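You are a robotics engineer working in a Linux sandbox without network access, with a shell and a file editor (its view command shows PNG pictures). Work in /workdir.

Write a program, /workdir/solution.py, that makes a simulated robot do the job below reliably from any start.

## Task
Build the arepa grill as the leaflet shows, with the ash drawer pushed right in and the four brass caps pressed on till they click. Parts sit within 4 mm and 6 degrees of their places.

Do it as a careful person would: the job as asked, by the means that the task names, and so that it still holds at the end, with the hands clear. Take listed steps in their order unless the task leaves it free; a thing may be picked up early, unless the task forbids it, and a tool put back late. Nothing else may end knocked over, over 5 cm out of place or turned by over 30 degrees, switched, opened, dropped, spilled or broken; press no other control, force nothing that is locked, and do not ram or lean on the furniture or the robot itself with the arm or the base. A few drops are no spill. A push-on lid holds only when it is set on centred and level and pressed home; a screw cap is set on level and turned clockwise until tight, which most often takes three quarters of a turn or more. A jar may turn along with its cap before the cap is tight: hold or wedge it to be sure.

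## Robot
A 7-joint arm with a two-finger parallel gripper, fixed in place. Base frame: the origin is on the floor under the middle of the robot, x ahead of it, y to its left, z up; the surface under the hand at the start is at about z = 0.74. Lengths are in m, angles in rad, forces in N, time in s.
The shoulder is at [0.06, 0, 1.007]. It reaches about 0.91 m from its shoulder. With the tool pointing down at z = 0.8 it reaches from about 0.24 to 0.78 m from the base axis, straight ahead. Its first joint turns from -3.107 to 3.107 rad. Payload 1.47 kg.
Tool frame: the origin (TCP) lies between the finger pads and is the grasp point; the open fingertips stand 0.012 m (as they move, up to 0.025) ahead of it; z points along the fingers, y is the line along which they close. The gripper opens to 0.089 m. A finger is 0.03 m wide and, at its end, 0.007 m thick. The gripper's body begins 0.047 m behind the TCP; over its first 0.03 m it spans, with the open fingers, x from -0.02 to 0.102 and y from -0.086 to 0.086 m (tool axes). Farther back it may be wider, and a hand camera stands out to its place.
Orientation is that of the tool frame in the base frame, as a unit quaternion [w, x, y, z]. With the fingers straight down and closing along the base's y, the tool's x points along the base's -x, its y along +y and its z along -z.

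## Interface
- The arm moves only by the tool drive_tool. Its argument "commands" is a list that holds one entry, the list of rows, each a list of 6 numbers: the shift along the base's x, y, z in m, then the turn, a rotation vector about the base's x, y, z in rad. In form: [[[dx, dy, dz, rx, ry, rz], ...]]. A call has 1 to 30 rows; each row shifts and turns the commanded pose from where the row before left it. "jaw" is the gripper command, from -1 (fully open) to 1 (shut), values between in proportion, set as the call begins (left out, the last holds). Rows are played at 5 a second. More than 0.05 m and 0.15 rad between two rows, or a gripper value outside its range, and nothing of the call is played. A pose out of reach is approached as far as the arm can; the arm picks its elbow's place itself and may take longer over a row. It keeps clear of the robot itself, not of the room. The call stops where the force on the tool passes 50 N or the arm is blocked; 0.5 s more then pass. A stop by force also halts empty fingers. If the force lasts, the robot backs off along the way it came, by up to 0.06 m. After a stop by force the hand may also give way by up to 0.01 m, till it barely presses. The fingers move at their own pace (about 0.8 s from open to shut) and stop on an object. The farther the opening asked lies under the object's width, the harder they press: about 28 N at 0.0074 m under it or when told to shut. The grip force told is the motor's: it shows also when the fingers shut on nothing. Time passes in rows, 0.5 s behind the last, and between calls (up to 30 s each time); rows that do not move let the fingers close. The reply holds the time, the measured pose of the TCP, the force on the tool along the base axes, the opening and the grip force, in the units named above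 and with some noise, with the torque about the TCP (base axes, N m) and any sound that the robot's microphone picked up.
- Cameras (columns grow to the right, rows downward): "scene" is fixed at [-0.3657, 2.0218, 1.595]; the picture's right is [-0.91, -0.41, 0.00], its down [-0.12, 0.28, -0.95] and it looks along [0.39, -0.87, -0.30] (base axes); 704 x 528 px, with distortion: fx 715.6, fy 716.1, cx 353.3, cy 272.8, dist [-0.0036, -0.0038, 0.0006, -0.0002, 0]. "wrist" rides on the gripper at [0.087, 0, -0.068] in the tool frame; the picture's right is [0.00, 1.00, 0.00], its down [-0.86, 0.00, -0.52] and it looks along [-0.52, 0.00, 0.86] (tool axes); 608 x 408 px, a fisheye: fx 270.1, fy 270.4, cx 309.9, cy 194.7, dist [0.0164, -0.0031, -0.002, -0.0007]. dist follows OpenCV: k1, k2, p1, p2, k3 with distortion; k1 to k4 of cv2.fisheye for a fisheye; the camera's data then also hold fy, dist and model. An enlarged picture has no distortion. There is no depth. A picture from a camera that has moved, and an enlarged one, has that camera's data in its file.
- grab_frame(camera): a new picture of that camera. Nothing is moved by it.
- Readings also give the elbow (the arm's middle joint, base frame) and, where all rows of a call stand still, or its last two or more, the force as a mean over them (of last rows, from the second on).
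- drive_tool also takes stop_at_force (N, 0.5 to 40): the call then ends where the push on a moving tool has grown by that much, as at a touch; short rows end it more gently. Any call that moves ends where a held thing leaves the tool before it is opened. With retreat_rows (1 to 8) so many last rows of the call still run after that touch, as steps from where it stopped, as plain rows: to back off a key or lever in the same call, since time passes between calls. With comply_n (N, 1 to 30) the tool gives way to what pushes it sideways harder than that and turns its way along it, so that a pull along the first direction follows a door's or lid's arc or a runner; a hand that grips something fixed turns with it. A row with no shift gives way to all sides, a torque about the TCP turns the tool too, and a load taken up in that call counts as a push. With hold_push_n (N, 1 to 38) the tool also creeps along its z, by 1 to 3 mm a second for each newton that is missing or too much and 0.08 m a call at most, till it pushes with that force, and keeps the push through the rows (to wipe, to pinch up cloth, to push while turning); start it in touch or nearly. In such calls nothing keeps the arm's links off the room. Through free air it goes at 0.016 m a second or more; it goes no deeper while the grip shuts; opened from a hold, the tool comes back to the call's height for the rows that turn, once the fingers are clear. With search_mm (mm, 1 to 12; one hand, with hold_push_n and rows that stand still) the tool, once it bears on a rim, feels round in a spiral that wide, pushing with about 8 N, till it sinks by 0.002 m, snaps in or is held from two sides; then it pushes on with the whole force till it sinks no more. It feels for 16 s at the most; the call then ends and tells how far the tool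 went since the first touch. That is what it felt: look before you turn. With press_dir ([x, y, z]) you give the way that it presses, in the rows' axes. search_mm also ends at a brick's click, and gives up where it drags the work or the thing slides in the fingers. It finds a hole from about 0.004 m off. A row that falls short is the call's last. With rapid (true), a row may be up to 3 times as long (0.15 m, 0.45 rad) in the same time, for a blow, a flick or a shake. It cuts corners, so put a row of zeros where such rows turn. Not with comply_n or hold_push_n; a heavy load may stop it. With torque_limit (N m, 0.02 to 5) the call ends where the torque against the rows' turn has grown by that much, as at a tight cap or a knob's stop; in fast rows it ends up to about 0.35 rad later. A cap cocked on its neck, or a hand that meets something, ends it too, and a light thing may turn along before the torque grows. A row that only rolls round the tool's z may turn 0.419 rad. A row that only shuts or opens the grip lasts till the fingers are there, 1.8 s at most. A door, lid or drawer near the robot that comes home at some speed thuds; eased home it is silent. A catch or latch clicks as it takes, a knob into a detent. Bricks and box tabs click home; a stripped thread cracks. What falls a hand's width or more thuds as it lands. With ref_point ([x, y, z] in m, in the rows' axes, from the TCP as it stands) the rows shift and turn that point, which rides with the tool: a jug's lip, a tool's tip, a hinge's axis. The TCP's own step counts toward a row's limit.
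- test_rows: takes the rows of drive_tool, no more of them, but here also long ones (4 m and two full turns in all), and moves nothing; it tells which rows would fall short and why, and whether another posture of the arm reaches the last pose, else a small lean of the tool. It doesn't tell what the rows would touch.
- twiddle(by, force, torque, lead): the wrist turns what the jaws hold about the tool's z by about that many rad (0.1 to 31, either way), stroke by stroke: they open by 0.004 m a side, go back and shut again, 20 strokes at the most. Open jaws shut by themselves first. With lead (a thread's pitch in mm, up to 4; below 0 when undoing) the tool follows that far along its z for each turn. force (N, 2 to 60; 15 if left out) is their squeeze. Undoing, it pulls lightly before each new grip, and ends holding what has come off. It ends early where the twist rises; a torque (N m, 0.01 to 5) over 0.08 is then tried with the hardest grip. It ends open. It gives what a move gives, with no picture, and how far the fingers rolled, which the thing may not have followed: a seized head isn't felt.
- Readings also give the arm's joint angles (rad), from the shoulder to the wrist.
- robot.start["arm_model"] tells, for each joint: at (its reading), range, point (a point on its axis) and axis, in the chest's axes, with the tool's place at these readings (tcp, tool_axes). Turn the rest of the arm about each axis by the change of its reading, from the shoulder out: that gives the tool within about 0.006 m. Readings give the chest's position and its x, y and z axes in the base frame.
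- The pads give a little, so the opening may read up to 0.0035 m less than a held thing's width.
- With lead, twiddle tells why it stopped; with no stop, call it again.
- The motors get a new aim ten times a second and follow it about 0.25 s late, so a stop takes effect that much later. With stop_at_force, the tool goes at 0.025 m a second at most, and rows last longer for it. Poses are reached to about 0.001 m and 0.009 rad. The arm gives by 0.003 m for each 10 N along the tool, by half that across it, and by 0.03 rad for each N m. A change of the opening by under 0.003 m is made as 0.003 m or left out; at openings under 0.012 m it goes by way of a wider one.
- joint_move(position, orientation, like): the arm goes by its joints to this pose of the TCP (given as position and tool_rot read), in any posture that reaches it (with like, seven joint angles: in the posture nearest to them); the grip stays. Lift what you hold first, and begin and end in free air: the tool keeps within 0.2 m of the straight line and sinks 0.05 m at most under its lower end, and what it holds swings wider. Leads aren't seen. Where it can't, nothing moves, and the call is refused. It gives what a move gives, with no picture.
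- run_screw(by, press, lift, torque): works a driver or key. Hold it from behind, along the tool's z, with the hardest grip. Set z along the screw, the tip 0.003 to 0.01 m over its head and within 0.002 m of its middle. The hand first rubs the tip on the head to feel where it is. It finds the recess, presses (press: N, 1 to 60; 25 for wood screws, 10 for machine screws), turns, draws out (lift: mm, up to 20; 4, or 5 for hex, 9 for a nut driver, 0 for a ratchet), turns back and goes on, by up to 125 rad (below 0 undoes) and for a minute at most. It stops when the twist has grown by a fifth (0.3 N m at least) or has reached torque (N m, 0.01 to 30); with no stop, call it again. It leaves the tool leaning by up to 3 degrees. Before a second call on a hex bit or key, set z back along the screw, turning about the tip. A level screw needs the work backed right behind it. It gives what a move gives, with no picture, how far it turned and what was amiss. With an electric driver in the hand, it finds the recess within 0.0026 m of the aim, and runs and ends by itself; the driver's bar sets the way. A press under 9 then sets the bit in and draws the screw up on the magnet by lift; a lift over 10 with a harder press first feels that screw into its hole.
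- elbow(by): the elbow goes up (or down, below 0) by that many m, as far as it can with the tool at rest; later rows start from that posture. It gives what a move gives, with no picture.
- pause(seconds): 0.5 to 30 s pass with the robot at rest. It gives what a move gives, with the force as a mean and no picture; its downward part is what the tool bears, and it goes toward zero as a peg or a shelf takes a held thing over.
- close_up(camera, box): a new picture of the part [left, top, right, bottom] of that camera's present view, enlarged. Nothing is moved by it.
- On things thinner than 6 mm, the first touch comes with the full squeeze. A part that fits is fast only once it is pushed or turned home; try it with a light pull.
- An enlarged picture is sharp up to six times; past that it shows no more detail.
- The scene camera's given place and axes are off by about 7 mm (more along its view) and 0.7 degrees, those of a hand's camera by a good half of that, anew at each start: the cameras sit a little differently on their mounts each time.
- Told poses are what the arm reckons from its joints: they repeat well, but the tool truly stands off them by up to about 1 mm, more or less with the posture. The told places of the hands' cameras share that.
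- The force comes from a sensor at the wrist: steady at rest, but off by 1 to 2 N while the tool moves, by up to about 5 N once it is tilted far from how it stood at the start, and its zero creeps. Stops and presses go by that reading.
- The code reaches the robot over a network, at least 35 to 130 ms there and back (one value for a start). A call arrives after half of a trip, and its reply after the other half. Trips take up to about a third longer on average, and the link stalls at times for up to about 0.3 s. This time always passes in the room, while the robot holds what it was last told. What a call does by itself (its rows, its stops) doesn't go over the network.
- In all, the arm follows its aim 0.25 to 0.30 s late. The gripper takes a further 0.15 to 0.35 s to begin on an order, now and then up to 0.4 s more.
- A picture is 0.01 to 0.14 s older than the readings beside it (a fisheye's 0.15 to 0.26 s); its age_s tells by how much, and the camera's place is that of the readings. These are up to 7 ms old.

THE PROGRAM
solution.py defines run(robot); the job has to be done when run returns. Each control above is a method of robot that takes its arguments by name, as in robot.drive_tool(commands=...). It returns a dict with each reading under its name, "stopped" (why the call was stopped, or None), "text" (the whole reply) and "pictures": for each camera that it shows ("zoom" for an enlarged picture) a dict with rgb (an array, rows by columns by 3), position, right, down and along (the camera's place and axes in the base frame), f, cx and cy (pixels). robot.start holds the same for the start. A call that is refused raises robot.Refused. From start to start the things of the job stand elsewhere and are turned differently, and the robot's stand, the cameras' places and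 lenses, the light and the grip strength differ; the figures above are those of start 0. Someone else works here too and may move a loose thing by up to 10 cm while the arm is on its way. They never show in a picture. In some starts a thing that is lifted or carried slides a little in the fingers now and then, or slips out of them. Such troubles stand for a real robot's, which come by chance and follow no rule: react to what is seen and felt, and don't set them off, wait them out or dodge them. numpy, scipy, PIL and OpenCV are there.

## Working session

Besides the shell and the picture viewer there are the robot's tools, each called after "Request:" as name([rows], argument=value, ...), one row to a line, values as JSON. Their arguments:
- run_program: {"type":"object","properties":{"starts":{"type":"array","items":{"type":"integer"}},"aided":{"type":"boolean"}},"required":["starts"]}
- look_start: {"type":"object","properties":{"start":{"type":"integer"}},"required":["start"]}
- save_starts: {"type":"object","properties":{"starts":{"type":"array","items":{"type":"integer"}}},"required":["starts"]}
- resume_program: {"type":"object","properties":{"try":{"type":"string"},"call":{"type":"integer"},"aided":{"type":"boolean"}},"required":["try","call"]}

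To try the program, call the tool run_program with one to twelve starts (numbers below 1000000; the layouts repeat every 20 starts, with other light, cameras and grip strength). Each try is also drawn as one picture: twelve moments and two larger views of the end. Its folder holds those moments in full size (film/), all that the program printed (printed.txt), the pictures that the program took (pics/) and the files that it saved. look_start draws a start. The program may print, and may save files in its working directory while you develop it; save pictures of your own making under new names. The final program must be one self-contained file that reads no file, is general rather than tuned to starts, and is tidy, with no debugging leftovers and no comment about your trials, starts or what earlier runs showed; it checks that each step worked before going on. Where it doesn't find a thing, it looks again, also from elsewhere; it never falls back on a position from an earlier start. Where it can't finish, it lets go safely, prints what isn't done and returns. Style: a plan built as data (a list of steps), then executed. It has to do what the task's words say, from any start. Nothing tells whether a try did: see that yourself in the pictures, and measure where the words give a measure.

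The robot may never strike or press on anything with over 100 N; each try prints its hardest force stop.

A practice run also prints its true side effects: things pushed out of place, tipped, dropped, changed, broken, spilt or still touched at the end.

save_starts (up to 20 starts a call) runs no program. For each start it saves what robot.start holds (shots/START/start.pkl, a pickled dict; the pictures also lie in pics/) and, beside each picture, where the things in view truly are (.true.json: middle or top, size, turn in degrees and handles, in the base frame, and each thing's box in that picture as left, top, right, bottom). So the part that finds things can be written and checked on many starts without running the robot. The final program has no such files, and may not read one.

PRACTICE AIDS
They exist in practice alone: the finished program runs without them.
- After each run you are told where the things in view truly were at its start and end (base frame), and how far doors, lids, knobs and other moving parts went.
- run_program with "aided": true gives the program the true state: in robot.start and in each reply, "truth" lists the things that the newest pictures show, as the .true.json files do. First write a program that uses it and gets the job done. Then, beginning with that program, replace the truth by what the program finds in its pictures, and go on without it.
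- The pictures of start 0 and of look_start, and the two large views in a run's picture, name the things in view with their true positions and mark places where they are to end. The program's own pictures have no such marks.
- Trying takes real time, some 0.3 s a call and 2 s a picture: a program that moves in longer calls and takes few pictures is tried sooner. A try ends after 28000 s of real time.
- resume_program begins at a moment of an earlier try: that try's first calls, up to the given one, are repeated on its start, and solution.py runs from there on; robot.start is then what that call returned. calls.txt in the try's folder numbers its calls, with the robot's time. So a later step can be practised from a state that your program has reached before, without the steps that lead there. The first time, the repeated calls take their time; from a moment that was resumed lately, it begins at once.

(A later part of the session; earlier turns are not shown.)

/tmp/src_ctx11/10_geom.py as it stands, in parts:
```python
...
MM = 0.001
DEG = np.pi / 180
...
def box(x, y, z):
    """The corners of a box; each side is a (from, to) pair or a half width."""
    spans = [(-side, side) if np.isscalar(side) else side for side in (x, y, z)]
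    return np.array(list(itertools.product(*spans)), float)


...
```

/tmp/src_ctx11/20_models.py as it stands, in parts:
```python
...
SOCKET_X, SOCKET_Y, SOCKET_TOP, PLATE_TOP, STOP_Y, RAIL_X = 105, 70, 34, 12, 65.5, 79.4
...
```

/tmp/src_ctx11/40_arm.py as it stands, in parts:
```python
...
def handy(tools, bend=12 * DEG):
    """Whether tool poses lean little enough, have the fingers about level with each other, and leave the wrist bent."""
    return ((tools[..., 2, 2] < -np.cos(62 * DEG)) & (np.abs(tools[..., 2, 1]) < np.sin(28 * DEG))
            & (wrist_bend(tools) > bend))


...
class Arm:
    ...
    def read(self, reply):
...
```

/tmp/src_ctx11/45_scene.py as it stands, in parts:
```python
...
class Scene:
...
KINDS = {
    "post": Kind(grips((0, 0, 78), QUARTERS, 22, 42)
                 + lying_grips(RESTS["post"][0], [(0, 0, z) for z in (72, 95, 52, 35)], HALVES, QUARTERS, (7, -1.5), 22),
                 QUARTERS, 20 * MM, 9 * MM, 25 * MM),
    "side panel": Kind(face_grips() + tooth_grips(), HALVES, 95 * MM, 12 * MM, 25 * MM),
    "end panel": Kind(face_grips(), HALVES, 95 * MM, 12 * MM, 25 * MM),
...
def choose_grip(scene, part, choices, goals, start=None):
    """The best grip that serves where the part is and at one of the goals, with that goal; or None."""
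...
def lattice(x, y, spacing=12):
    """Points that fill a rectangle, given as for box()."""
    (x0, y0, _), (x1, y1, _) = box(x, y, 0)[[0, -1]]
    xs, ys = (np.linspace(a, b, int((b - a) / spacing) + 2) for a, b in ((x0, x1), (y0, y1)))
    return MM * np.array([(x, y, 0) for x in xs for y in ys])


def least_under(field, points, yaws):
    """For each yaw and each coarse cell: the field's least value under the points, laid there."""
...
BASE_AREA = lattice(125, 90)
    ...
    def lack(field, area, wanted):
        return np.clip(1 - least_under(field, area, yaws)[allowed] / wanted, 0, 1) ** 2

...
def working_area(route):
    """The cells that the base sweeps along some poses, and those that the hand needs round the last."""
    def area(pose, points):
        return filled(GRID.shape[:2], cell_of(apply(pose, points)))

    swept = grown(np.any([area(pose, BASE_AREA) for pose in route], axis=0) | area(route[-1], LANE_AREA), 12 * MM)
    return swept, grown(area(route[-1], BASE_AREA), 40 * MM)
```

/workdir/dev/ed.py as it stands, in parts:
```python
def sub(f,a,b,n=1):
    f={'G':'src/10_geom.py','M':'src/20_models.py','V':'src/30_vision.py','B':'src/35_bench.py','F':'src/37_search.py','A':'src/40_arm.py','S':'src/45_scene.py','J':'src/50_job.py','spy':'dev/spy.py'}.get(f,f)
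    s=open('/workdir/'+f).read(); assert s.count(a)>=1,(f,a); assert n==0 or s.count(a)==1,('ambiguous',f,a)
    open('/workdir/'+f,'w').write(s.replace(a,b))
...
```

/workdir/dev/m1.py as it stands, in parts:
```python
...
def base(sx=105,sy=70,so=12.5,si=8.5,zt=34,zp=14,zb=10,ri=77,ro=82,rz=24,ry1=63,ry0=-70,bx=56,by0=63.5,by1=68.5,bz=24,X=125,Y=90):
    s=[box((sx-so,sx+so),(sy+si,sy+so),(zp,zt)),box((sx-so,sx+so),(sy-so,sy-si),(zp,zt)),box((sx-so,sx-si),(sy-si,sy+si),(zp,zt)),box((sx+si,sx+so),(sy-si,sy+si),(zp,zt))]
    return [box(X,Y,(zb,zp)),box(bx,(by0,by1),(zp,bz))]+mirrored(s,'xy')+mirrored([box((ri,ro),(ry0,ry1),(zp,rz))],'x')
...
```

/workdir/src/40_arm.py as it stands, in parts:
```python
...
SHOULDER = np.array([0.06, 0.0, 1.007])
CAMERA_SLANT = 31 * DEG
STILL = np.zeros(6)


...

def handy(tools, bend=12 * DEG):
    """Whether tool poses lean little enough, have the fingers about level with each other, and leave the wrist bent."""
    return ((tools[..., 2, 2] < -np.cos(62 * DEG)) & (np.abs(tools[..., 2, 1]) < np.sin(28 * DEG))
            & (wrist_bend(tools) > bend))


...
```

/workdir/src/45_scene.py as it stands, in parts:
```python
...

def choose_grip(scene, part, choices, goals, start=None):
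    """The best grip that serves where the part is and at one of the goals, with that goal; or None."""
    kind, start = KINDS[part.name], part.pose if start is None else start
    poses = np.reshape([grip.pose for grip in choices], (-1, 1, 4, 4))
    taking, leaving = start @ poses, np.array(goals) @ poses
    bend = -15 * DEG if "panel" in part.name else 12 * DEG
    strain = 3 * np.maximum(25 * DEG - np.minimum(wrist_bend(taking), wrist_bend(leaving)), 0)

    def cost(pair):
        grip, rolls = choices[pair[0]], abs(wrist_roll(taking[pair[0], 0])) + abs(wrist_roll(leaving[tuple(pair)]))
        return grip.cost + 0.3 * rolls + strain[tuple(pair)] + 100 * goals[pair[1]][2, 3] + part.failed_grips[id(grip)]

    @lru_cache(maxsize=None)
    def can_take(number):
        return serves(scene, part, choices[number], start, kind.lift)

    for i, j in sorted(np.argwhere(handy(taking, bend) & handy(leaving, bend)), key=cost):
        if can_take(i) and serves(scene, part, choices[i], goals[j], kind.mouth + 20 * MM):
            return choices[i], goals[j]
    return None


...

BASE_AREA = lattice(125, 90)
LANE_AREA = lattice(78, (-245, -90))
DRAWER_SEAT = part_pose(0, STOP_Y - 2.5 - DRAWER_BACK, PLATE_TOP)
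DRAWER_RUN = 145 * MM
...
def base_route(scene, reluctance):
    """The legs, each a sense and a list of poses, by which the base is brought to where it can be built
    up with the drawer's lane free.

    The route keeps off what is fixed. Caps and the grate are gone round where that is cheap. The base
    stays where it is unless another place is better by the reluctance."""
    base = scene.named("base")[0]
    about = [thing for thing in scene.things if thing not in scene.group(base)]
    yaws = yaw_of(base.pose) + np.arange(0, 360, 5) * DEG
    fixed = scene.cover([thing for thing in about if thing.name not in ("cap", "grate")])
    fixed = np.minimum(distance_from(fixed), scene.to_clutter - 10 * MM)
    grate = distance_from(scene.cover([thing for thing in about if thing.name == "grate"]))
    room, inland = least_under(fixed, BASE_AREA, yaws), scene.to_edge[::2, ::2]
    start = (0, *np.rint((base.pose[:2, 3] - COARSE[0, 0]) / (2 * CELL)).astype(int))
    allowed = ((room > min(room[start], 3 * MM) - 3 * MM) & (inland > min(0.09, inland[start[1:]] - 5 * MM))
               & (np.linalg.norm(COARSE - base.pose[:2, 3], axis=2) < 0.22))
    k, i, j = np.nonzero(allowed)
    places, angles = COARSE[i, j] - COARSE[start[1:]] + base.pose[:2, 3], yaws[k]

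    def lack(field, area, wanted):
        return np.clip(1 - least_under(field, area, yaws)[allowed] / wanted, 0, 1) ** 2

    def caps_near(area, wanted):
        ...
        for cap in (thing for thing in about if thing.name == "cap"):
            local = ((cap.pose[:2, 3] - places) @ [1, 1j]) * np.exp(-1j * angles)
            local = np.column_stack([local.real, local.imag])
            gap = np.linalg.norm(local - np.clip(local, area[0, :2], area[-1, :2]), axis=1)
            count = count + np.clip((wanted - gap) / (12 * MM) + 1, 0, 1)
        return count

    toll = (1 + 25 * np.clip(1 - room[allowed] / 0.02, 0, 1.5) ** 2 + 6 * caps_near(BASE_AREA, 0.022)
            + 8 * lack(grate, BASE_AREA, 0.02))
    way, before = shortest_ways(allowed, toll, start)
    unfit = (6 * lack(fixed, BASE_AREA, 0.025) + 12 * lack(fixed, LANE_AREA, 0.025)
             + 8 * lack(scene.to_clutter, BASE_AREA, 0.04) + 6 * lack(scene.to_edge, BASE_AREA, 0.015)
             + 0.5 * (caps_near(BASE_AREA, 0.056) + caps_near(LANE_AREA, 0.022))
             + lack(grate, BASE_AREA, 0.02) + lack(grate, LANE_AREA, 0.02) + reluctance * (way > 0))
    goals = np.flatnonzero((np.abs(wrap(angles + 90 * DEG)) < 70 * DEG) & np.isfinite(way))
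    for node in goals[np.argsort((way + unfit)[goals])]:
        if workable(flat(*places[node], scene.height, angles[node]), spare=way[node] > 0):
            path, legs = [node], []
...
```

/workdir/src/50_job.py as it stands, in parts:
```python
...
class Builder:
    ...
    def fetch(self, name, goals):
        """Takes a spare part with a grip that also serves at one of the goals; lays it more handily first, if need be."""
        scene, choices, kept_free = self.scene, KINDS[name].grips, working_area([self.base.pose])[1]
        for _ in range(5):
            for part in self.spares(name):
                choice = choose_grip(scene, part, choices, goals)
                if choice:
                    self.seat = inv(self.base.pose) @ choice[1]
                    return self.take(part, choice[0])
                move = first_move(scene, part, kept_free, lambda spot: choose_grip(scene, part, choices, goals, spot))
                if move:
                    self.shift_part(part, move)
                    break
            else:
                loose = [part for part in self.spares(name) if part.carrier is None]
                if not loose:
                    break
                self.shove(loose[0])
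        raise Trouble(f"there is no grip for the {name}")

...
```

```bash
cd /workdir && grep -h 'panel (held)' runs/01[4-8]*/printed.txt | python3 -c "
import sys,re,numpy as np
rows=[]
for l in sys.stdin:
    v=[np.array(x.split(),float) for x in re.findall(r'\[([^\]]*)\]',l)]
    sup=re.search(r'sup (\S+)',l)[1]
    big=np.abs(v[0]).max()>1.6 or np.abs(v[1]).max()>1.2 or len(v)>3 and np.abs(v[3]).max()>2.5
    rows.append(big)
    if big: print(l.strip()[:170])
print(len(rows),sum(rows))
"
```

```text
s44 c179 side panel (held) sup 0.69>0.75>0.70/95 d[-0.7 0.2 -0.8][0.3 -0.3 -0.1] vs truth [1.2 -1.4 1.8] yaw 0.4 tilt 1 slid [-2.7 0.5 1.0]
s54 c224 end panel (held) sup 0.92>0.91>0.91/99 d[0.9 0.1 -0.5][-0.1 -0.4 0.3] vs truth [-0.5 0.5 3.1] yaw -0.1 tilt 0 slid [1.1 0.7 2.6]
s58 c239 end panel (held) sup 0.81>0.82>0.84/95 d[2.0 -0.1 -1.1][-0.1 -0.2 0.4] vs truth [-0.1 0.4 1.2] yaw -0.8 tilt 0 slid [1.9 0.4 0.1]
s72 c262 side panel (held) sup 0.70>0.69>0.68/97 d[0.1 -0.6 -1.7][-0.5 0.1 0.4] vs truth [-3.6 -6.1 9.8] yaw -0.1 tilt 11 slid [2.3 0.8 10.2]
s74 c269 side panel (held) sup 0.48>0.52>0.48/94 d[0.7 -0.2 -0.2][-0.8 0.1 0.2] vs truth [-5.0 -15.1 9.0] yaw -1.1 tilt 29 slid [11.7 -0.5 13.1]
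s76 c274 side panel (held) sup 0.44>0.53>0.54/79 d[-1.9 -2.0 5.4][0.1 -1.6 0.2] vs truth [-9.8 -20.1 1.2] yaw -0.6 tilt 39 slid [17.7 0.3 13.5]
s78 c279 side panel (held) sup 0.44>0.49>0.47/73 UNSEEN d[-5.0 0.1 -1.7][0.1 -2.3 0.1] vs truth [-13.1 -30.1 -1.4] yaw -0.9 tilt 47 slid [21.4 -0.0 13.3]
s60 c233 end panel (held) sup 0.87>0.87>0.87/94 d[2.0 0.3 -0.1][-0.0 -0.1 -0.0] vs truth [-0.1 -0.1 1.3] yaw 0.4 tilt 0 slid [1.9 0.2 1.2]
s69 c256 side panel (held) sup 0.75>0.70>0.73/90 d[0.9 0.3 0.4][0.4 0.3 -0.5] vs truth [-2.1 7.0 13.7] yaw 0.3 tilt 10 slid [-3.4 0.7 15.5]
s71 c261 side panel (held) sup 0.60>0.61>0.70/91 d[-3.8 0.1 -6.9][0.1 12.9 -0.1] vs truth [-5.3 16.7 16.7] yaw 0.6 tilt 29 slid [6.7 0.9 24.6]
s73 c266 side panel (held) sup 0.58>0.66>0.69/92 d[-1.0 0.4 -3.1][0.3 4.0 -0.1] vs truth [-7.9 22.3 20.4] yaw 0.9 tilt 29 slid [17.2 0.6 29.0]
s75 c271 side panel (held) sup 0.53>0.63>0.62/91 d[-2.5 0.1 -4.1][0.0 5.5 -0.1] vs truth [-8.9 25.8 22.5] yaw 1.0 tilt 33 slid [21.9 0.7 30.3]
s83 c277 end panel (held) sup 0.87>0.87>0.87/106 d[1.0 -0.6 -0.5][0.1 -0.2 -0.2] vs truth [1.1 0.6 3.7] yaw 0.3 tilt 0 slid [-0.1 0.3 3.2]
s98 c323 end panel (held) sup 0.89>0.87>0.86/89 d[1.7 -0.3 -0.4][-0.4 -0.3 0.0] vs truth [-0.7 -0.4 0.8] yaw -0.1 tilt 0 slid [2.3 -0.3 0.4]
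s72 c260 side panel (held) sup 0.73>0.74>0.74/105 d[-0.6 -0.4 0.4][-0.0 -0.5 0.1] vs truth [1.5 -1.6 4.0] yaw -0.5 tilt 1 slid [-3.0 0.4 4.4]
s76 c276 side panel (held) sup 0.83>0.76>0.76/105 d[1.7 -1.0 -0.7][-0.3 0.3 0.1] vs truth [1.5 -2.2 0.8] yaw 0.3 tilt 0 slid [-0.7 -0.2 0.0]
s80 c289 end panel (held) sup 0.93>0.91>0.90/89 d[0.8 0.2 -1.8][0.3 0.1 0.0] vs truth [0.4 -0.7 0.0] yaw 0.3 tilt 1 slid [0.8 -0.8 -1.8]
s70 c265 end panel (held) sup 0.89>0.87>0.85/110 d[1.7 0.5 -1.6][0.1 -0.4 0.3] vs truth [0.2 0.1 3.3] yaw -0.4 tilt 0 slid [1.2 0.6 1.7]
s41 c156 side panel (held) sup 0.84>0.84>0.84/229 d[2.7 0.1 0.4][0.1 -1.5 0.1] vs truth [-1.2 -0.0 -0.1] yaw -0.5 tilt 1 slid [2.3 -0.5 0.3]
s45 c174 end panel (held) sup 0.81>0.84>0.82/103 d[-2.3 -0.5 0.4][-0.4 -0.2 0.0] vs truth [1.7 -0.5 5.1] yaw -0.1 tilt 0 slid [-4.3 -0.0 5.5]
s49 c189 end panel (held) sup 0.82>0.86>0.86/105 d[-2.4 -0.5 -0.6][-0.3 -0.1 -0.0] vs truth [1.9 -0.5 2.9] yaw -0.3 tilt 1 slid [-4.4 -0.2 2.3]
s51 c186 end panel (held) sup 0.89>0.87>0.88/97 d[1.8 0.1 -1.1][0.2 -0.1 0.5] vs truth [-0.2 -0.1 0.5] yaw -0.7 tilt 0 slid [1.8 -0.2 -0.6]
s89 c329 side panel (held) sup 0.51>0.85>0.85/234 d[5.6 0.4 1.6][-0.1 -2.5 0.5] vs truth [0.6 -0.3 0.2] yaw 0.7 tilt 2 slid [2.5 -0.1 0.8]
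s63 c228 side panel (held) sup 0.46>0.69>0.70/129 d[5.2 -0.3 0.7][-0.0 -3.4 0.1] vs truth [-0.3 1.5 1.3] yaw 0.5 tilt 3 slid [1.8 0.9 0.9]
s67 c242 end panel (held) sup 0.90>0.84>0.84/84 d[0.4 0.2 -0.4][-0.2 0.0 -0.2] vs truth [-1.9 1.4 2.1] yaw -0.2 tilt 0 slid [2.6 1.0 1.7]
s71 c259 end panel (held) sup 0.79>0.87>0.93/70 d[0.3 0.4 -2.5][-0.7 0.9 -0.4] vs truth [-0.8 0.4 2.6] yaw 0.1 tilt 0 slid [0.7 1.1 0.6]
s81 c306 side panel (held) sup 0.67>0.72>0.71/86 d[-0.1 -0.2 0.4][0.1 -0.4 0.3] vs truth [-0.1 0.0 7.7] yaw 0.1 tilt 2 slid [-0.2 -0.4 8.1]
s93 c354 end panel (held) sup 0.91>0.90>0.90/106 d[0.4 -0.5 -1.9][-0.3 0.2 0.3] vs truth [0.7 0.0 1.8] yaw -0.2 tilt 0 slid [-0.1 -0.6 -0.1]
s95 c321 side panel (held) sup 0.50>0.84>0.83/226 d[4.4 -0.2 2.3][0.2 -2.1 0.2] vs truth [0.4 0.0 0.4] yaw 0.5 tilt 2 slid [1.6 -0.6 1.9]
s99 c339 end panel (held) sup 0.87>0.88>0.88/95 d[0.3 0.1 -0.1][0.3 -0.0 -0.4] vs truth [1.2 1.0 3.0] yaw 0.7 tilt 0 slid [-1.1 0.3 2.9]
s103 c355 end panel (held) sup 0.85>0.81>0.90/97 d[-2.4 -0.2 -1.6][0.4 -0.4 -0.5] vs truth [1.4 0.7 3.8] yaw 0.5 tilt 0 slid [-4.2 -0.3 2.2]
s75 c264 side panel (held) sup 0.77>0.79>0.72/90 d[1.9 0.2 -0.4][0.3 0.3 -0.5] vs truth [0.6 -0.6 -0.2] yaw 0.9 tilt 0 slid [1.3 0.3 -0.6]
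s61 c228 side panel (held) sup 0.72>0.73>0.73/93 d[0.7 0.4 0.1][-0.0 0.1 -0.2] vs truth [-0.8 -0.2 2.5] yaw 0.1 tilt 0 slid [0.7 -0.4 2.6]
s55 c287 side panel (held) sup 0.58>0.57>0.57/107 d[0.2 0.4 0.2][0.2 0.1 0.2] vs truth [-0.1 0.8 5.0] yaw 0.3 tilt 2 slid [-2.6 0.6 4.5]
s59 c303 side panel (held) sup 0.50>0.82>0.82/246 d[5.6 -0.5 1.3][0.1 -2.7 0.1] vs truth [-0.1 1.5 -0.6] yaw -0.5 tilt 2 slid [3.4 0.7 0.2]
s82 c388 side panel (held) sup 0.83>0.83>0.83/241 d[3.2 0.6 0.9][0.2 -1.7 0.1] vs truth [0.7 -1.4 0.1] yaw -0.3 tilt 2 slid [1.0 -1.2 0.3]
s71 c290 side panel (held) sup 0.50>0.76>0.76/132 d[6.2 -0.4 2.5][0.0 -2.9 0.3] vs truth [-1.2 0.6 0.2] yaw 0.2 tilt 3 slid [4.3 -0.2 2.3]
s72 c367 side panel (held) sup 0.48>0.81>0.80/218 d[5.0 0.1 2.3][-0.3 -2.4 -0.1] vs truth [0.3 0.1 0.6] yaw -0.2 tilt 2 slid [2.0 0.5 2.0]
s76 c385 end panel (held) sup 0.95>0.90>0.88/113 d[2.6 0.6 -1.5][0.3 0.7 0.1] vs truth [1.5 -1.1 1.3] yaw 0.3 tilt 1 slid [1.2 -0.0 -0.2]
s80 c401 end panel (held) sup 0.89>0.94>0.94/99 d[1.0 0.1 -1.8][0.0 -0.3 0.1] vs truth [0.3 0.3 2.3] yaw -0.2 tilt 0 slid [0.7 0.5 0.5]
s67 c210 side panel (held) sup 0.80>0.77>0.78/96 d[1.8 0.0 -1.5][-0.2 0.2 -0.2]
s88 c348 end panel (held) sup 0.90>0.87>0.88/92 d[-2.0 0.0 -1.2][0.0 0.1 -0.3]
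s57 c208 side panel (held) sup 0.60>0.67>0.68/90 d[1.4 -0.3 6.4][0.3 4.9 0.2]
s59 c214 side panel (held) sup 0.46>0.52>0.55/96 d[-1.0 0.2 -4.8][0.4 -13.1 0.8]
s61 c219 side panel (held) sup 0.43>0.49>0.66/91 d[0.4 -0.3 2.3][0.4 -18.2 -0.4]
s63 c224 side panel (held) sup 0.52>0.57>0.65/92 d[0.4 -0.4 2.1][0.8 -11.6 0.4]
s56 c233 end panel (held) sup 0.92>0.89>0.91/105 d[1.7 0.1 -0.6][-0.4 0.2 0.1]
s48 c222 side panel (held) sup 0.82>0.82>0.82/228 d[2.9 0.3 0.5][0.0 -0.9 0.1]
s75 c284 end panel (held) sup 0.85>0.91>0.88/108 d[-0.1 -0.8 2.7][-0.3 -0.7 0.3]
s55 c220 side panel (held) sup 0.75>0.73>0.74/100 d[-2.0 -0.6 -0.2][-0.0 -0.2 0.3]
174 50
```

```bash
cd /workdir && for f in runs/01[4-8]*/printed.txt; do grep -H '(held)' $f | grep -v panel; done | python3 -c "
import sys,re,numpy as np
rows=[]
for l in sys.stdin:
    v=[np.array(x.split(),float) for x in re.findall(r'\[([^\]]*)\]',l)]
    big=np.abs(v[0]).max()>2.5 or np.abs(v[1]).max()>2 or len(v)>3 and np.abs(v[3]).max()>3 and 'bar' not in l or 'UNSEEN' in l
    rows.append(big)
    if big: print(l.strip().replace('runs/','').replace('/printed.txt','')[:170])
print(len(rows),sum(rows))
" | tail -70; grep -c 'did not go down' runs/01[4-8]*/printed.txt | grep -v ':0'
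```

```text
014_start21:  s25 c88 post (held) sup 0.84>0.84>0.84/216 d[-0.1 -0.2 3.0][0.3 -0.5 0.2] vs truth [-0.1 -0.1 0.2] yaw 0.2 tilt 0 slid [-0.3 -0.5 3.2]
014_start21:  s29 c103 post (held) sup 0.59>0.84>0.84/214 d[-0.4 -0.1 4.0][-0.0 0.1 -0.0] vs truth [-0.3 -0.0 -0.7] yaw -0.2 tilt 0 slid [-0.1 -0.0 3.3]
014_start25:  s36 c141 post (held) sup 0.68>0.89>0.89/208 d[0.9 0.0 3.3][-0.1 -0.1 0.2] vs truth [-0.0 -0.7 0.6] yaw -0.4 tilt 0 slid [1.0 -0.6 3.9]
014_start25:  s75 c293 drawer (held) sup 0.61>0.60>0.61/210 d[-2.8 0.1 0.1][-0.2 0.3 0.1] vs truth [0.2 -0.7 0.3] yaw -1.0 tilt 0 slid [-2.4 0.8 0.8]
014_start31:  s76 c306 bar (held) sup 0.57>0.66>0.65/87 d[1.7 0.8 0.8][-0.5 -2.6 -0.8] vs truth [1.5 -0.0 -1.4] yaw 1.2 tilt 11 slid [-0.4 0.3 -0.6]
015_start21:  s78 c244 post (held) sup 0.48>0.49>0.79/229 d[-0.8 -0.3 16.3][-0.3 0.3 -0.2] vs truth [-0.4 -0.2 -0.4] yaw 0.2 tilt 0 slid [-0.1 -0.1 15.9]
015_start35:  s127 c479 cap (held) sup 0.18>0.18>0.00/41 UNSEEN d[-0.1 0.1 -0.1][0.1 0.8 -0.1]
015_start38:  s120 c427 grate (held) sup 0.72>0.84>0.83/441 d[0.5 -0.1 3.8][0.1 -0.2 -0.5] vs truth [-0.1 0.2 1.7] yaw 0.6 tilt 0 slid [0.4 0.1 5.5]
016_start41:  s107 c429 bar (held) sup 0.64>0.73>0.44/109 d[-0.7 0.9 3.8][-0.7 -0.7 -1.0] vs truth [0.3 -0.5 -1.1] yaw 1.5 tilt 9 slid [-1.1 0.6 2.7]
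016_start42:  s103 c378 grate (held) sup 0.56>0.83>0.83/462 d[-0.3 0.8 6.5][0.2 0.1 -0.5] vs truth [0.0 0.1 -0.1] yaw 0.8 tilt 0 slid [-0.3 0.9 6.4]
016_start44:  s32 c142 post (held) sup 0.93>0.92>0.92/237 d[-0.1 1.3 2.3][0.1 -0.1 -0.7] vs truth [0.4 -2.2 0.9] yaw 0.9 tilt 0 slid [0.3 -0.9 3.2]
016_start47:  s49 c179 post (held) sup 0.94>0.94>0.94/240 d[-0.7 0.7 3.0][0.1 -0.1 0.1] vs truth [-0.1 -0.7 -0.3] yaw -0.5 tilt 0 slid [-0.4 -0.0 2.7]
017_start71:  s114 c534 bar (held) sup 0.63>0.65>0.73/113 d[9.1 0.2 -1.5][-0.1 -2.2 -0.2] vs truth [5.8 6.8 2.7] yaw 0.3 tilt 11 slid [-0.6 -0.2 1.1]
017_start71:  s116 c540 bar (held) sup 0.72>0.82>0.79/126 d[-6.0 -0.3 1.3][0.2 1.6 0.0] vs truth [1.4 2.7 1.5] yaw 0.1 tilt 11 slid [-0.2 0.5 0.9]
017_start78:  s51 c263 post (held) sup 0.87>0.87>0.87/126 d[-1.3 -0.1 1.9][0.0 -0.2 0.1] vs truth [0.1 -1.6 0.4] yaw -0.5 tilt 0 slid [-1.8 0.6 3.3]
017_start78:  s118 c592 bar (held) sup 0.53>0.64>0.56/139 d[4.3 -0.2 8.0][0.2 -2.8 -0.1] vs truth [-0.5 1.1 -17.3] yaw 0.5 tilt 11 slid [4.1 0.5 -9.3]
017_start79:  s52 c207 post (held) sup 0.22>0.24>0.22/253 UNSEEN d[5.1 0.8 1.7][0.6 1.5 0.8] vs truth [3.0 -14.5 34.0] yaw -1.3 tilt 16 slid [-0.5 -12.6 35.8]
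017_start79:  s53 c209 post (held) sup 0.22>0.22>0.23/200 UNSEEN d[-7.2 0.4 -0.2][-0.0 0.9 0.2] vs truth [-10.0 -10.3 36.0] yaw -0.1 tilt 16 slid [0.5 -12.3 35.7]
017_start79:  s54 c211 post (held) sup 0.22>0.25>0.23/261 UNSEEN d[7.2 0.4 1.2][2.0 4.8 0.8] vs truth [7.1 -14.3 34.6] yaw -1.1 tilt 16 slid [-0.0 -12.7 35.7]
017_start79:  s55 c213 post (held) sup 0.20>0.23>0.22/261 UNSEEN d[7.0 0.6 0.2][1.3 5.2 0.4] vs truth [7.4 -14.9 35.8] yaw -0.8 tilt 16 slid [-0.3 -12.5 35.9]
018_start80:  s35 c126 post (held) sup 0.54>0.64>0.90/219 d[-0.6 1.0 13.1][0.7 0.1 0.3]
018_start82:  s122 c541 bar (held) sup 0.66>0.73>0.71/66 d[1.7 -0.0 5.5][0.0 -4.3 -0.4]
018_start88:  s69 c261 post (held) sup 0.21>0.28>0.23/248 UNSEEN d[-7.7 -1.2 -2.5][-0.9 0.9 -0.5]
018_start88:  s70 c263 post (held) sup 0.22>0.24>0.24/265 UNSEEN d[10.3 0.9 -1.6][-0.5 -13.2 -0.5]
453 24
runs/014_start29/printed.txt:3
runs/014_start38/printed.txt:4
runs/017_start66/printed.txt:2
runs/017_start71/printed.txt:2
runs/018_start83/printed.txt:4
```

```bash
cd /workdir && grep -B7 -A6 's72 c262 side' runs/014_start*/printed.txt | cut -c6-200; grep -B7 -A6 's69 c256 side' runs/014_start*/printed.txt | cut -c6-200;  grep -B4 -A5 's81 c306 side' runs/01*/printed.txt | cut -c6-200; grep -B6 'did not go down' runs/017_start{66,71}/printed.txt | cut -c6-200
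```

```text
014_start29/printed.txt-  s69 c245 base sup 0.79/475 d[-0.8 -1.1 -0.0][0.0 0.0 0.1] vs truth [-0.5 0.6 3.9] yaw -0.4 tilt 0
014_start29/printed.txt-    c249 t490 at [645.4 -7.4 867.3] F[-1.1 -2.5 -2.5] w2.9 touch  
014_start29/printed.txt-  let go at [3.1 70.3 41.0] F[-1.1 -2.5 -2.5] w2.9
014_start29/printed.txt-  s70 c252 side panel sup 0.59>0.63/148 d[1.3 0.5 0.3][0.0 -0.1 0.1] vs truth [-1.0 1.4 0.2] yaw -0.4 tilt 0
014_start29/printed.txt-== side panel 2 of 2 c252 t493 cpu58 real990 rss271
014_start29/printed.txt-  take side panel [738.2 315.1 749.9] cost 1.5 lean 25 strain 3 stretch 0.624 roll -71
014_start29/printed.txt-  s71 c254 side panel sup 0.84/203 d[0.6 -0.8 0.4][-1.3 -0.0 -0.0] vs truth [-1.0 0.7 0.3] yaw -0.1 tilt 1
014_start29/printed.txt:  s72 c262 side panel (held) sup 0.70>0.69>0.68/97 d[0.1 -0.6 -1.7][-0.5 0.1 0.4] vs truth [-3.6 -6.1 9.8] yaw -0.1 tilt 11 slid [2.3 0.8 10.2]
014_start29/printed.txt-  s73 c262 base sup 0.72/569 d[0.4 0.2 -0.0][0.0 0.0 -0.1] vs truth [-0.5 0.1 3.9] yaw -0.5 tilt 0
014_start29/printed.txt-    c266 t518 at [514.1 40.1 929.4] F[-0.4 0.4 -3.9] w2.9 touch  
014_start29/printed.txt-side panel 2 of 2: the side panel did not go down
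014_start29/printed.txt-== side panel 2 of 2 c267 t520 cpu59 real1053 rss271
014_start29/printed.txt-  s74 c269 side panel (held) sup 0.48>0.52>0.48/94 d[0.7 -0.2 -0.2][-0.8 0.1 0.2] vs truth [-5.0 -15.1 9.0] yaw -1.1 tilt 29 slid [11.7 -0.5 13.1]
014_start29/printed.txt-  s75 c269 base sup 0.73/560 d[-0.0 -0.1 -0.0][0.0 0.0 -0.0] vs truth [-0.7 0.1 3.9] yaw -0.5 tilt 0
014_start38/printed.txt-  s66 c240 base sup 0.84/503 d[1.3 0.5 0.0][0.0 0.0 -0.0] vs truth [0.9 -1.0 5.4] yaw 0.4 tilt 0
014_start38/printed.txt-    c244 t465 at [646.7 -6.3 868.3] F[-0.1 0.2 -2.3] w2.9 touch  
014_start38/printed.txt-  let go at [0.1 70.6 33.9] F[-0.1 0.2 -2.3] w2.9
014_start38/printed.txt-  s67 c247 side panel sup 0.81/149 d[1.1 -0.1 0.5][0.0 0.1 0.0] vs truth [1.1 0.1 1.9] yaw 0.4 tilt 0
014_start38/printed.txt-== side panel 2 of 2 c247 t468 cpu51 real967 rss263
014_start38/printed.txt-  take side panel [788.7 267.9 751.4] cost 3.8 lean 45 strain 8 stretch 0.627 roll -72
014_start38/printed.txt-  s68 c249 side panel sup 0.79/160 d[-1.3 -2.5 0.3][-2.1 0.0 -0.1] vs truth [0.5 1.6 1.7] yaw 0.6 tilt 1
014_start38/printed.txt:  s69 c256 side panel (held) sup 0.75>0.70>0.73/90 d[0.9 0.3 0.4][0.4 0.3 -0.5] vs truth [-2.1 7.0 13.7] yaw 0.3 tilt 10 slid [-3.4 0.7 15.5]
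014_start38/printed.txt-  s70 c256 base sup 0.73/507 d[-2.1 -1.1 0.0][0.0 0.0 0.2] vs truth [-0.9 0.8 5.4] yaw 0.6 tilt 0
014_start38/printed.txt-    c258 t493 at [512.6 -47.2 944.0] F[0.0 0.1 -3.5] w2.9 touch  
014_start38/printed.txt-side panel 2 of 2: the side panel did not go down
014_start38/printed.txt-== side panel 2 of 2 c259 t495 cpu52 real1035 rss263
014_start38/printed.txt-  s71 c261 side panel (held) sup 0.60>0.61>0.70/91 d[-3.8 0.1 -6.9][0.1 12.9 -0.1] vs truth [-5.3 16.7 16.7] yaw 0.6 tilt 29 slid [6.7 0.9 24.6]
014_start38/printed.txt-  s72 c261 base sup 0.70>0.70/485 d[0.2 0.1 0.0][0.0 0.0 0.0] vs truth [-0.8 0.6 5.4] yaw 0.6 tilt 0
015_start36/printed.txt-side panel 1 of 2: the side panel is not seen in its place
015_start36/printed.txt-== side panel 1 of 2 c298 t557 cpu44 real1057 rss269
015_start36/printed.txt-  take side panel [526.8 5.8 784.3] cost 0.0 lean 0 w 3 stretch 0.398 roll 57
015_start36/printed.txt-  s80 c300 side panel sup 0.79/141 d[-2.2 0.9 -0.4][0.3 0.1 0.1] vs truth [1.0 -0.4 9.7] yaw -0.6 tilt 0
015_start36/printed.txt:  s81 c306 side panel (held) sup 0.67>0.72>0.71/86 d[-0.1 -0.2 0.4][0.1 -0.4 0.3] vs truth [-0.1 0.0 7.7] yaw 0.1 tilt 2 slid [-0.2 -0.4 8.1]
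015_start36/printed.txt-  s82 c306 base sup 0.86/490 d[0.2 -0.2 -0.0][0.0 0.0 0.0] vs truth [0.2 0.6 4.0] yaw -0.7 tilt 0
015_start36/printed.txt-    c310 t581 at [524.5 9.7 869.1] F[-2.1 1.7 -2.6] w2.9 touch  
015_start36/printed.txt-  let go at [0.4 70.6 42.0] F[-2.1 1.7 -2.6] w2.9
015_start36/printed.txt-  s83 c313 side panel sup 0.83/145 d[1.3 0.6 0.3][-0.0 -0.0 0.0] vs truth [0.5 0.3 0.3] yaw -0.7 tilt 0
015_start36/printed.txt-== side panel 2 of 2 c313 t585 cpu44 real1141 rss269
017_start66/printed.txt-== post 2 of 4 c257 t486 cpu93 real1020 rss448
017_start66/printed.txt-  take post [474.5 222.9 767.7] cost 3.6 lean 55 w 22 stretch 0.515 roll 47
017_start66/printed.txt-  s59 c260 post sup 0.86/583 d[0.3 -1.1 -0.4][-0.0 0.0 0.0] vs truth [0.5 -0.3 0.6] yaw -0.8 tilt 97
017_start66/printed.txt-  s60 c268 post (held) sup 0.79>0.77>0.80/121 d[-0.8 -0.1 0.0][-0.7 -0.9 0.1] vs truth [-0.8 0.8 -0.2] yaw -0.3 tilt 0 slid [-0.4 0.6 0.8]
017_start66/printed.txt-  s61 c268 base sup 0.85/234 d[0.3 1.2 0.0][0.0 0.0 -0.0] vs truth [1.4 1.2 3.9] yaw -0.6 tilt 0
017_start66/printed.txt-    c270 t519 at [558.3 55.2 850.3] F[0.6 -0.1 -0.7] w22.0 touch  
017_start66/printed.txt:post 2 of 4: the post did not go down
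017_start66/printed.txt-== post 2 of 4 c271 t520 cpu94 real1081 rss448
017_start66/printed.txt-  s62 c273 post (held) sup 0.80>0.78>0.80/120 d[-0.1 -0.1 0.4][0.0 1.1 0.0] vs truth [0.3 0.3 0.3] yaw 0.3 tilt 0 slid [-1.1 0.5 0.5]
017_start66/printed.txt-  s63 c273 base sup 0.81/233 d[-0.3 0.0 0.0][0.0 0.0 0.0] vs truth [1.2 1.3 3.9] yaw -0.6 tilt 0
017_start66/printed.txt-    c276 t527 at [557.1 55.5 848.4] F[-0.6 -0.4 -0.6] w22.0 touch  
017_start66/printed.txt:post 2 of 4: the post did not go down

017_start71/printed.txt-== post 1 of 4 c258 t538 cpu127 real1149 rss452
017_start71/printed.txt-  take post [418.5 96.5 750.8] cost 5.0 lean 55 w 22 stretch 0.342 roll -66
017_start71/printed.txt-  s57 c261 post sup 0.79/608 d[0.4 1.6 0.9][0.0 0.0 -0.0] vs truth [-0.9 0.7 0.7] yaw -4.3 tilt 90
017_start71/printed.txt-  s58 c268 post (held) sup 0.81>0.81>0.81/127 d[-0.1 0.4 -1.1][-0.0 -0.5 0.1] vs truth [-0.7 -1.5 -0.0] yaw -0.1 tilt 0 slid [0.5 0.0 0.1]
017_start71/printed.txt-  s59 c268 base sup 0.90/127 d[0.6 -0.1 0.0][0.0 0.0 -0.0] vs truth [-0.5 -1.1 4.0] yaw 0.0 tilt 0
017_start71/printed.txt-    c270 t570 at [504.8 126.5 868.8] F[0.8 0.5 0.3] w21.8 touch  
017_start71/printed.txt:post 1 of 4: the post did not go down

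017_start71/printed.txt-== bar 2 of 6 c525 t1091 cpu181 real2135 rss452
017_start71/printed.txt-  take bar [424.9 -368.1 765.0] cost 0.0 lean 0 w 10 stretch 0.443 roll 45
017_start71/printed.txt-  s113 c527 bar sup 0.86/189 d[1.5 0.8 0.1][0.0 0.0 0.1] vs truth [-0.7 0.6 0.1] yaw 0.1 tilt 11
017_start71/printed.txt-  s114 c534 bar (held) sup 0.63>0.65>0.73/113 d[9.1 0.2 -1.5][-0.1 -2.2 -0.2] vs truth [5.8 6.8 2.7] yaw 0.3 tilt 11 slid [-0.6 -0.2 1.1]
017_start71/printed.txt-  s115 c534 base sup 0.58>0.56/1114 d[0.4 0.2 0.0][0.0 0.0 -0.2] vs truth [0.2 -1.0 4.0] yaw -0.3 tilt 0
017_start71/printed.txt-    c537 t1119 at [515.6 42.5 887.2] F[0.7 -0.1 -0.2] w9.7 touch  
017_start71/printed.txt:bar 2 of 6: the bar did not go down
```

```bash
cd /workdir && for n in 80 85 89; do grep -B7 -A7 'was stopped on its way\|fingers met' runs/018_start$n/printed.txt | cut -c1-190; echo =========; done
```

```text
    c324 t645 at [619.0 -412.5 770.7] F[-0.4 -0.7 -1.2] w2.9 touch  
  let go at [359.6 301.8 2.1] F[-0.4 -0.7 -1.2] w2.9
  s79 c329 drawer sup 0.86/539 d[0.7 0.3 0.0][0.0 0.0 0.3]
  shift drawer tilt 0 to [690 -410 740] tilt 0 drop 0 lean 0>0 cpu65
  take drawer [690.7 -429.7 740.0] cost 0.5 lean 0 w 3 stretch 0.619 roll 65
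  s80 c332 drawer sup 0.77/675 d[-0.4 0.1 0.9][0.0 0.0 -0.0]
    c338 t677 at [618.1 -393.2 808.6] F[-0.5 -0.8 0.2] w0.0 stopped in row 6: the held thing left the tool; the commanded pose is now the measured one  
drawer 1 of 1: the arm was stopped on its way
  HUNT drawer c339 t678 from [690 -410 789]
    views 3: 0.63 [689 -414 9] t0 | 0.58 [696 -381 9] t0 | 0.36* [689 -429 8] t1
    views 6: 0.60 [689 -415 10] t0 | 0.29* [689 -427 8] t2
== drawer 1 of 1 c352 t704 cpu75 real854 rss445
  shift drawer tilt 0 to [690 -410 740] tilt 0 drop 0 lean 0>0 cpu80
  take drawer [688.6 -414.5 740.4] cost 0.5 lean 0 w 3 stretch 0.608 roll 67
  s81 c355 drawer sup 0.77/683 d[-1.0 -0.4 1.1][0.0 0.0 -0.1]
=========
    c53 t112 at [550.7 -330.3 787.8] F[0.1 0.1 -2.1] w11.7 touch  
  let go at [-41.8 255.7 0.7] F[0.1 0.1 -2.1] w11.7
  s16 c58 grate sup 0.94/493 d[0.1 0.2 -0.0][0.0 0.0 -0.4]
  shift cap tilt 0 to [370 -250 740] tilt 0 drop 0 lean 0>0 cpu19
  take cap [355.7 -222.1 740.1] cost 0.0 lean 0 w 28 stretch 0.294 roll -8
  s17 c61 cap sup 0.91/173 d[1.6 -0.7 0.8][0.0 0.0 0.3]
    c67 t141 at [369.4 -250.6 808.3] F[0.4 0.1 -0.2] w0.0 stopped in row 7: the held thing left the tool; the commanded pose is now the measured one  
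base: the arm was stopped on its way
  HUNT cap c68 t143 from [369 -250 789]
    views 3: 0.63 [362 -260 9] t0 | 0.51 [361 -260 2] t160 | 0.48 [367 -262 14] t90
    views 6: 0.72 [361 -261 9] t0 | 0.51 [363 -262 8] t180 | 0.32 [365 -259 14] t90
== base c81 t172 cpu34 real229 rss450
  height 0.7401 mount [-1.7 -0.9 -0.4]
  s18 c83 base sup 0.80/852 d[0.0 -0.3 0.0][0.0 0.0 0.0]
  s19 c84 grate sup 0.81/384 d[-0.7 -1.4 -0.0][0.0 0.0 -0.0]
--
    c343 t686 at [553.5 -543.0 772.8] F[0.7 -1.0 -1.1] w2.7 touch  
  let go at [451.5 -29.4 0.2] F[0.7 -1.0 -1.1] w2.7
  s87 c348 drawer sup 0.90/522 d[-0.6 -0.6 -0.0][0.0 0.0 -0.2]
  shift drawer tilt 0 to [630 -530 740] tilt 0 drop 0 lean 20>20 cpu77
  take drawer [629.4 -530.6 740.1] cost 1.2 lean 20 w 3 stretch 0.593 roll 39
  s88 c351 drawer sup 0.86/502 d[0.4 -0.5 0.3][0.0 0.0 -0.1]
    c356 t714 at [553.5 -543.3 812.9] F[0.2 -1.1 0.1] w0.0 stopped in row 5: the held thing left the tool; the commanded pose is now the measured one  
drawer 1 of 1: the arm was stopped on its way
  HUNT drawer c357 t716 from [630 -531 790]
    views 3: 0.65* [629 -532 9] t0 | 0.60 [596 -536 9] t0 | 0.18 [626 -527 50] t6
    views 6: 0.57 [628 -533 10] t0
== drawer 1 of 1 c370 t741 cpu86 real920 rss450
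  shift drawer tilt 0 to [630 -530 740] tilt 0 drop 0 lean 20>20 cpu90
  take drawer [627.7 -532.5 740.3] cost 1.2 lean 20 w 3 stretch 0.593 roll 40
  s89 c373 drawer sup 0.86/502 d[0.4 -0.3 0.1][0.0 0.0 0.0]
=========
    c126 t247 at [505.7 101.3 856.9] F[-0.2 -0.3 0.0] w22.0 touch  
  let go at [-105.0 -69.4 13.9] F[-0.2 -0.3 0.0] w22.0
  s37 c129 post sup 0.93/539 d[-0.0 -0.1 0.3][0.0 0.0 -0.2]
== post 4 of 4 c129 t250 cpu27 real318 rss281
  take post [484.4 390.2 752.1] cost 0.0 lean 0 w 22 stretch 0.509 roll 43
  s38 c131 post sup 0.95/532 d[-0.0 -0.3 0.3][0.0 0.1 0.0]
    c136 t264 at [539.7 272.5 894.4] F[-0.1 -0.4 -0.3] w0.0 stopped in row 8: the held thing left the tool; the commanded pose is now the measured one  
post 4 of 4: the arm was stopped on its way
  HUNT post c137 t265 from [539 273 853]
    views 3: 0.81 [533 316 21] t90 | 0.75 [533 305 21] t90 | 0.73 [533 309 21] t90
    views 6: 0.74 [533 316 21] t90 | 0.60 [533 304 21] t90 | 0.54 [533 295 21] t90
== post 4 of 4 c150 t291 cpu40 real373 rss454
  HUNT post c160 t329 from [533 477 761]
    views 3: 0.61 [532 469 15] t83 | 0.61 [529 447 21] t90 | 0.60 [530 457 16] t96
    views 6: 0.65 [533 468 16] t83 | 0.59 [532 456 17] t97 | 0.52 [529 445 21] t90
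--
    c295 t624 at [433.0 -582.2 770.1] F[0.3 0.7 -1.7] w2.9 touch  
  let go at [540.7 -255.6 1.4] F[0.3 0.7 -1.7] w2.9
  s67 c300 drawer sup 0.87/528 d[-0.2 0.7 -0.0][0.0 0.0 -0.0]
  shift drawer tilt 0 to [510 -570 740] tilt 0 drop 0 lean 0>0 cpu83
  take drawer [509.8 -569.3 740.1] cost 0.5 lean 0 w 3 stretch 0.614 roll 33
  s68 c303 drawer sup 0.82/710 d[0.3 -0.7 0.2][0.0 0.0 0.1]
    c305 t649 at [432.6 -582.7 781.5] F[0.3 0.0 0.3] w26.3 touch  
drawer 1 of 1: the fingers met something
  HUNT drawer c306 t650 from [510 -570 750]
    views 3: 0.72 [498 -635 9] t0 | 0.66 [464 -634 9] t0 | 0.42 [435 -634 9] t0
    views 6: 0.61 [497 -635 9] t0
== drawer 1 of 1 c319 t675 cpu92 real839 rss460
  shift drawer tilt 0 to [510 -570 740] tilt 0 drop 0 lean 20>20 cpu97
  take drawer [497.1 -634.7 740.1] cost 1.2 lean 20 w 3 stretch 0.588 roll 33
  s69 c322 drawer sup 0.87/533 d[0.5 -0.1 0.1][-0.0 -0.0 0.0]
--
    c346 t737 at [509.3 -496.7 768.6] F[0.1 0.5 -1.7] w2.9 touch  
  let go at [540.3 -255.7 -0.4] F[0.1 0.5 -1.7] w2.9
  s72 c351 drawer sup 0.88/525 d[0.2 -0.1 0.0][0.0 0.0 0.2]
  shift drawer tilt 0 to [510 -570 740] tilt 0 drop 0 lean 0>0 cpu106
  take drawer [510.2 -570.1 740.1] cost 0.5 lean 0 w 3 stretch 0.593 roll -47
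  s73 c354 drawer sup 0.76/658 d[-0.5 -0.4 -0.4][0.0 0.0 0.1]
    c360 t768 at [509.4 -496.1 810.0] F[0.2 0.5 0.1] w0.0 stopped in row 4: the held thing left the tool; the commanded pose is now the measured one  
drawer 1 of 1: the arm was stopped on its way
  HUNT drawer c361 t770 from [511 -570 790]
    views 3: 0.77 [510 -570 9] t0 | 0.73 [476 -570 9] t0 | 0.24* [510 -566 50] t1
    views 6: 0.61 [509 -569 9] t0
== drawer 1 of 1 c374 t796 cpu116 real979 rss460
  shift drawer tilt 0 to [510 -570 740] tilt 0 drop 0 lean 0>0 cpu121
  take drawer [509.3 -569.4 739.7] cost 0.5 lean 0 w 3 stretch 0.592 roll -48
  s74 c377 drawer sup 0.76/657 d[-0.4 -0.4 0.2][-0.0 -0.0 0.0]
=========
```

```bash
cd /workdir && cat dev/ed.py && cat > /tmp/e1.py <<'E'
exec(open('/workdir/dev/ed.py').read())
sub('S','''def choose_grip(scene, part, choices, goals, start=None):
    """The best grip that serves where the part is and at one of the goals, with that goal; or None."""''','''def choose_grip(scene, part, choices, goals, start=None, bend=WELL_BENT):
    """The best grip that serves where the part is and, with the wrist so much bent, at one of the goals; and that goal."""''')
sub('S','''    bend = -15 * DEG if "panel" in part.name else 12 * DEG
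''','')
sub('S','handy(taking, bend) & handy(leaving, bend)','handy(taking) & handy(leaving, bend)')
sub('A','def handy(tools, bend=12 * DEG):','def handy(tools, bend=WELL_BENT):')
sub('A','''CAMERA_SLANT = 31 * DEG
''','''CAMERA_SLANT = 31 * DEG
WELL_BENT = 12 * DEG
''')
sub('J','''        scene, choices, kept_free = self.scene, KINDS[name].grips, working_area([self.base.pose])[1]
''','''        scene, choices, kept_free = self.scene, KINDS[name].grips, working_area([self.base.pose])[1]
        bend = -15 * DEG if name in ("side panel", "end panel", "drawer") else WELL_BENT
''')
sub('J','choice = choose_grip(scene, part, choices, goals)','choice = choose_grip(scene, part, choices, goals, bend=bend)')
sub('J','choose_grip(scene, part, choices, goals, spot))','choose_grip(scene, part, choices, goals, spot, bend))')
# feet
sub('S','''BASE_AREA = lattice(125, 90)
''','''BASE_AREA = lattice(125, 90)
FEET = box(SOCKET_X, SOCKET_Y, 0) * MM
''')
sub('S','room, inland = least_under(fixed, BASE_AREA, yaws), scene.to_edge[::2, ::2]','room, inland = least_under(fixed, BASE_AREA, yaws), least_under(scene.to_edge, FEET, yaws)')
sub('S','(inland > min(0.09, inland[start[1:]] - 5 * MM))','(inland > min(inland[start], 20 * MM) - 6 * MM)')
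sub('S','''            + 8 * lack(grate, BASE_AREA, 0.02))
''','''            + 8 * lack(grate, BASE_AREA, 0.02) + 40 * lack(scene.to_edge, FEET, 0.045))
''')
sub('S','''    The route keeps off what is fixed. Caps''','''    The route keeps off what is fixed, and keeps the feet on the bench. Caps''')
E
python3 /tmp/e1.py; grep -n 'def box' -A8 src/10_geom.py; ls dev; grep -n "base_route" dev/*.py | head
```

```text
def sub(f,a,b,n=1):
    f={'G':'src/10_geom.py','M':'src/20_models.py','V':'src/30_vision.py','B':'src/35_bench.py','F':'src/37_search.py','A':'src/40_arm.py','S':'src/45_scene.py','J':'src/50_job.py','spy':'dev/spy.py'}.get(f,f)
    s=open('/workdir/'+f).read(); assert s.count(a)>=1,(f,a); assert n==0 or s.count(a)==1,('ambiguous',f,a)
    open('/workdir/'+f,'w').write(s.replace(a,b))
def cut(f,a,b,new):
    p='/workdir/'+{'G':'src/10_geom.py','M':'src/20_models.py','V':'src/30_vision.py','B':'src/35_bench.py','F':'src/37_search.py','F':'src/37_search.py','A':'src/40_arm.py','S':'src/45_scene.py','J':'src/50_job.py','spy':'dev/spy.py'}.get(f,f)
    s=open(p).read(); i=s.index(a); j=s.index(b,i+1) if b else len(s); open(p,'w').write(s[:i]+new+s[j:])
90:def box(x, y, z):
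91-    """The corners of a box; each side is a (from, to) pair or a half width."""
92-    spans = [(-side, side) if np.isscalar(side) else side for side in (x, y, z)]
93-    return np.array(list(itertools.product(*spans)), float)
94-
95-
96-def lathe(*rings, sides=24):
97-    """The corners of a solid that is round about z; each ring is (radius, height)."""
98-    angles = np.arange(sides) * 2 * np.pi / sides
b1.py
dp.py
dr.py
e1.py
e2.py
e3.py
e4.py
e5.py
e6.py
e7.py
ed.py
err6.npy
f1.py
f2.py
f3.py
f4.py
f5.py
fl.py
g1.py
g2.py
g3.py
g4.py
h1.py
h2.py
h3.py
h4.py
j.py
m1.py
m2.py
m3.py
m4.py
mini.py
o.sh
p.sh
resume.py
s.py
spy.py
st.py
t1.py
t2.py
t3.py
t4.py
t5.py
tools.py
tx.py
v.py
dev/t3.py:11:    sc=mk(things,top,cl); t=time.time(); legs=base_route(sc); t=time.time()-t; r=[sc.named('base')[0].pose]+[p for _,l in legs for p in l]; print([(a,len(l),(step_between(l[0],l[-1])[[0,1,5]]*[1e3,1e3,57.3]).round().tolist()) for a,l in legs])
```

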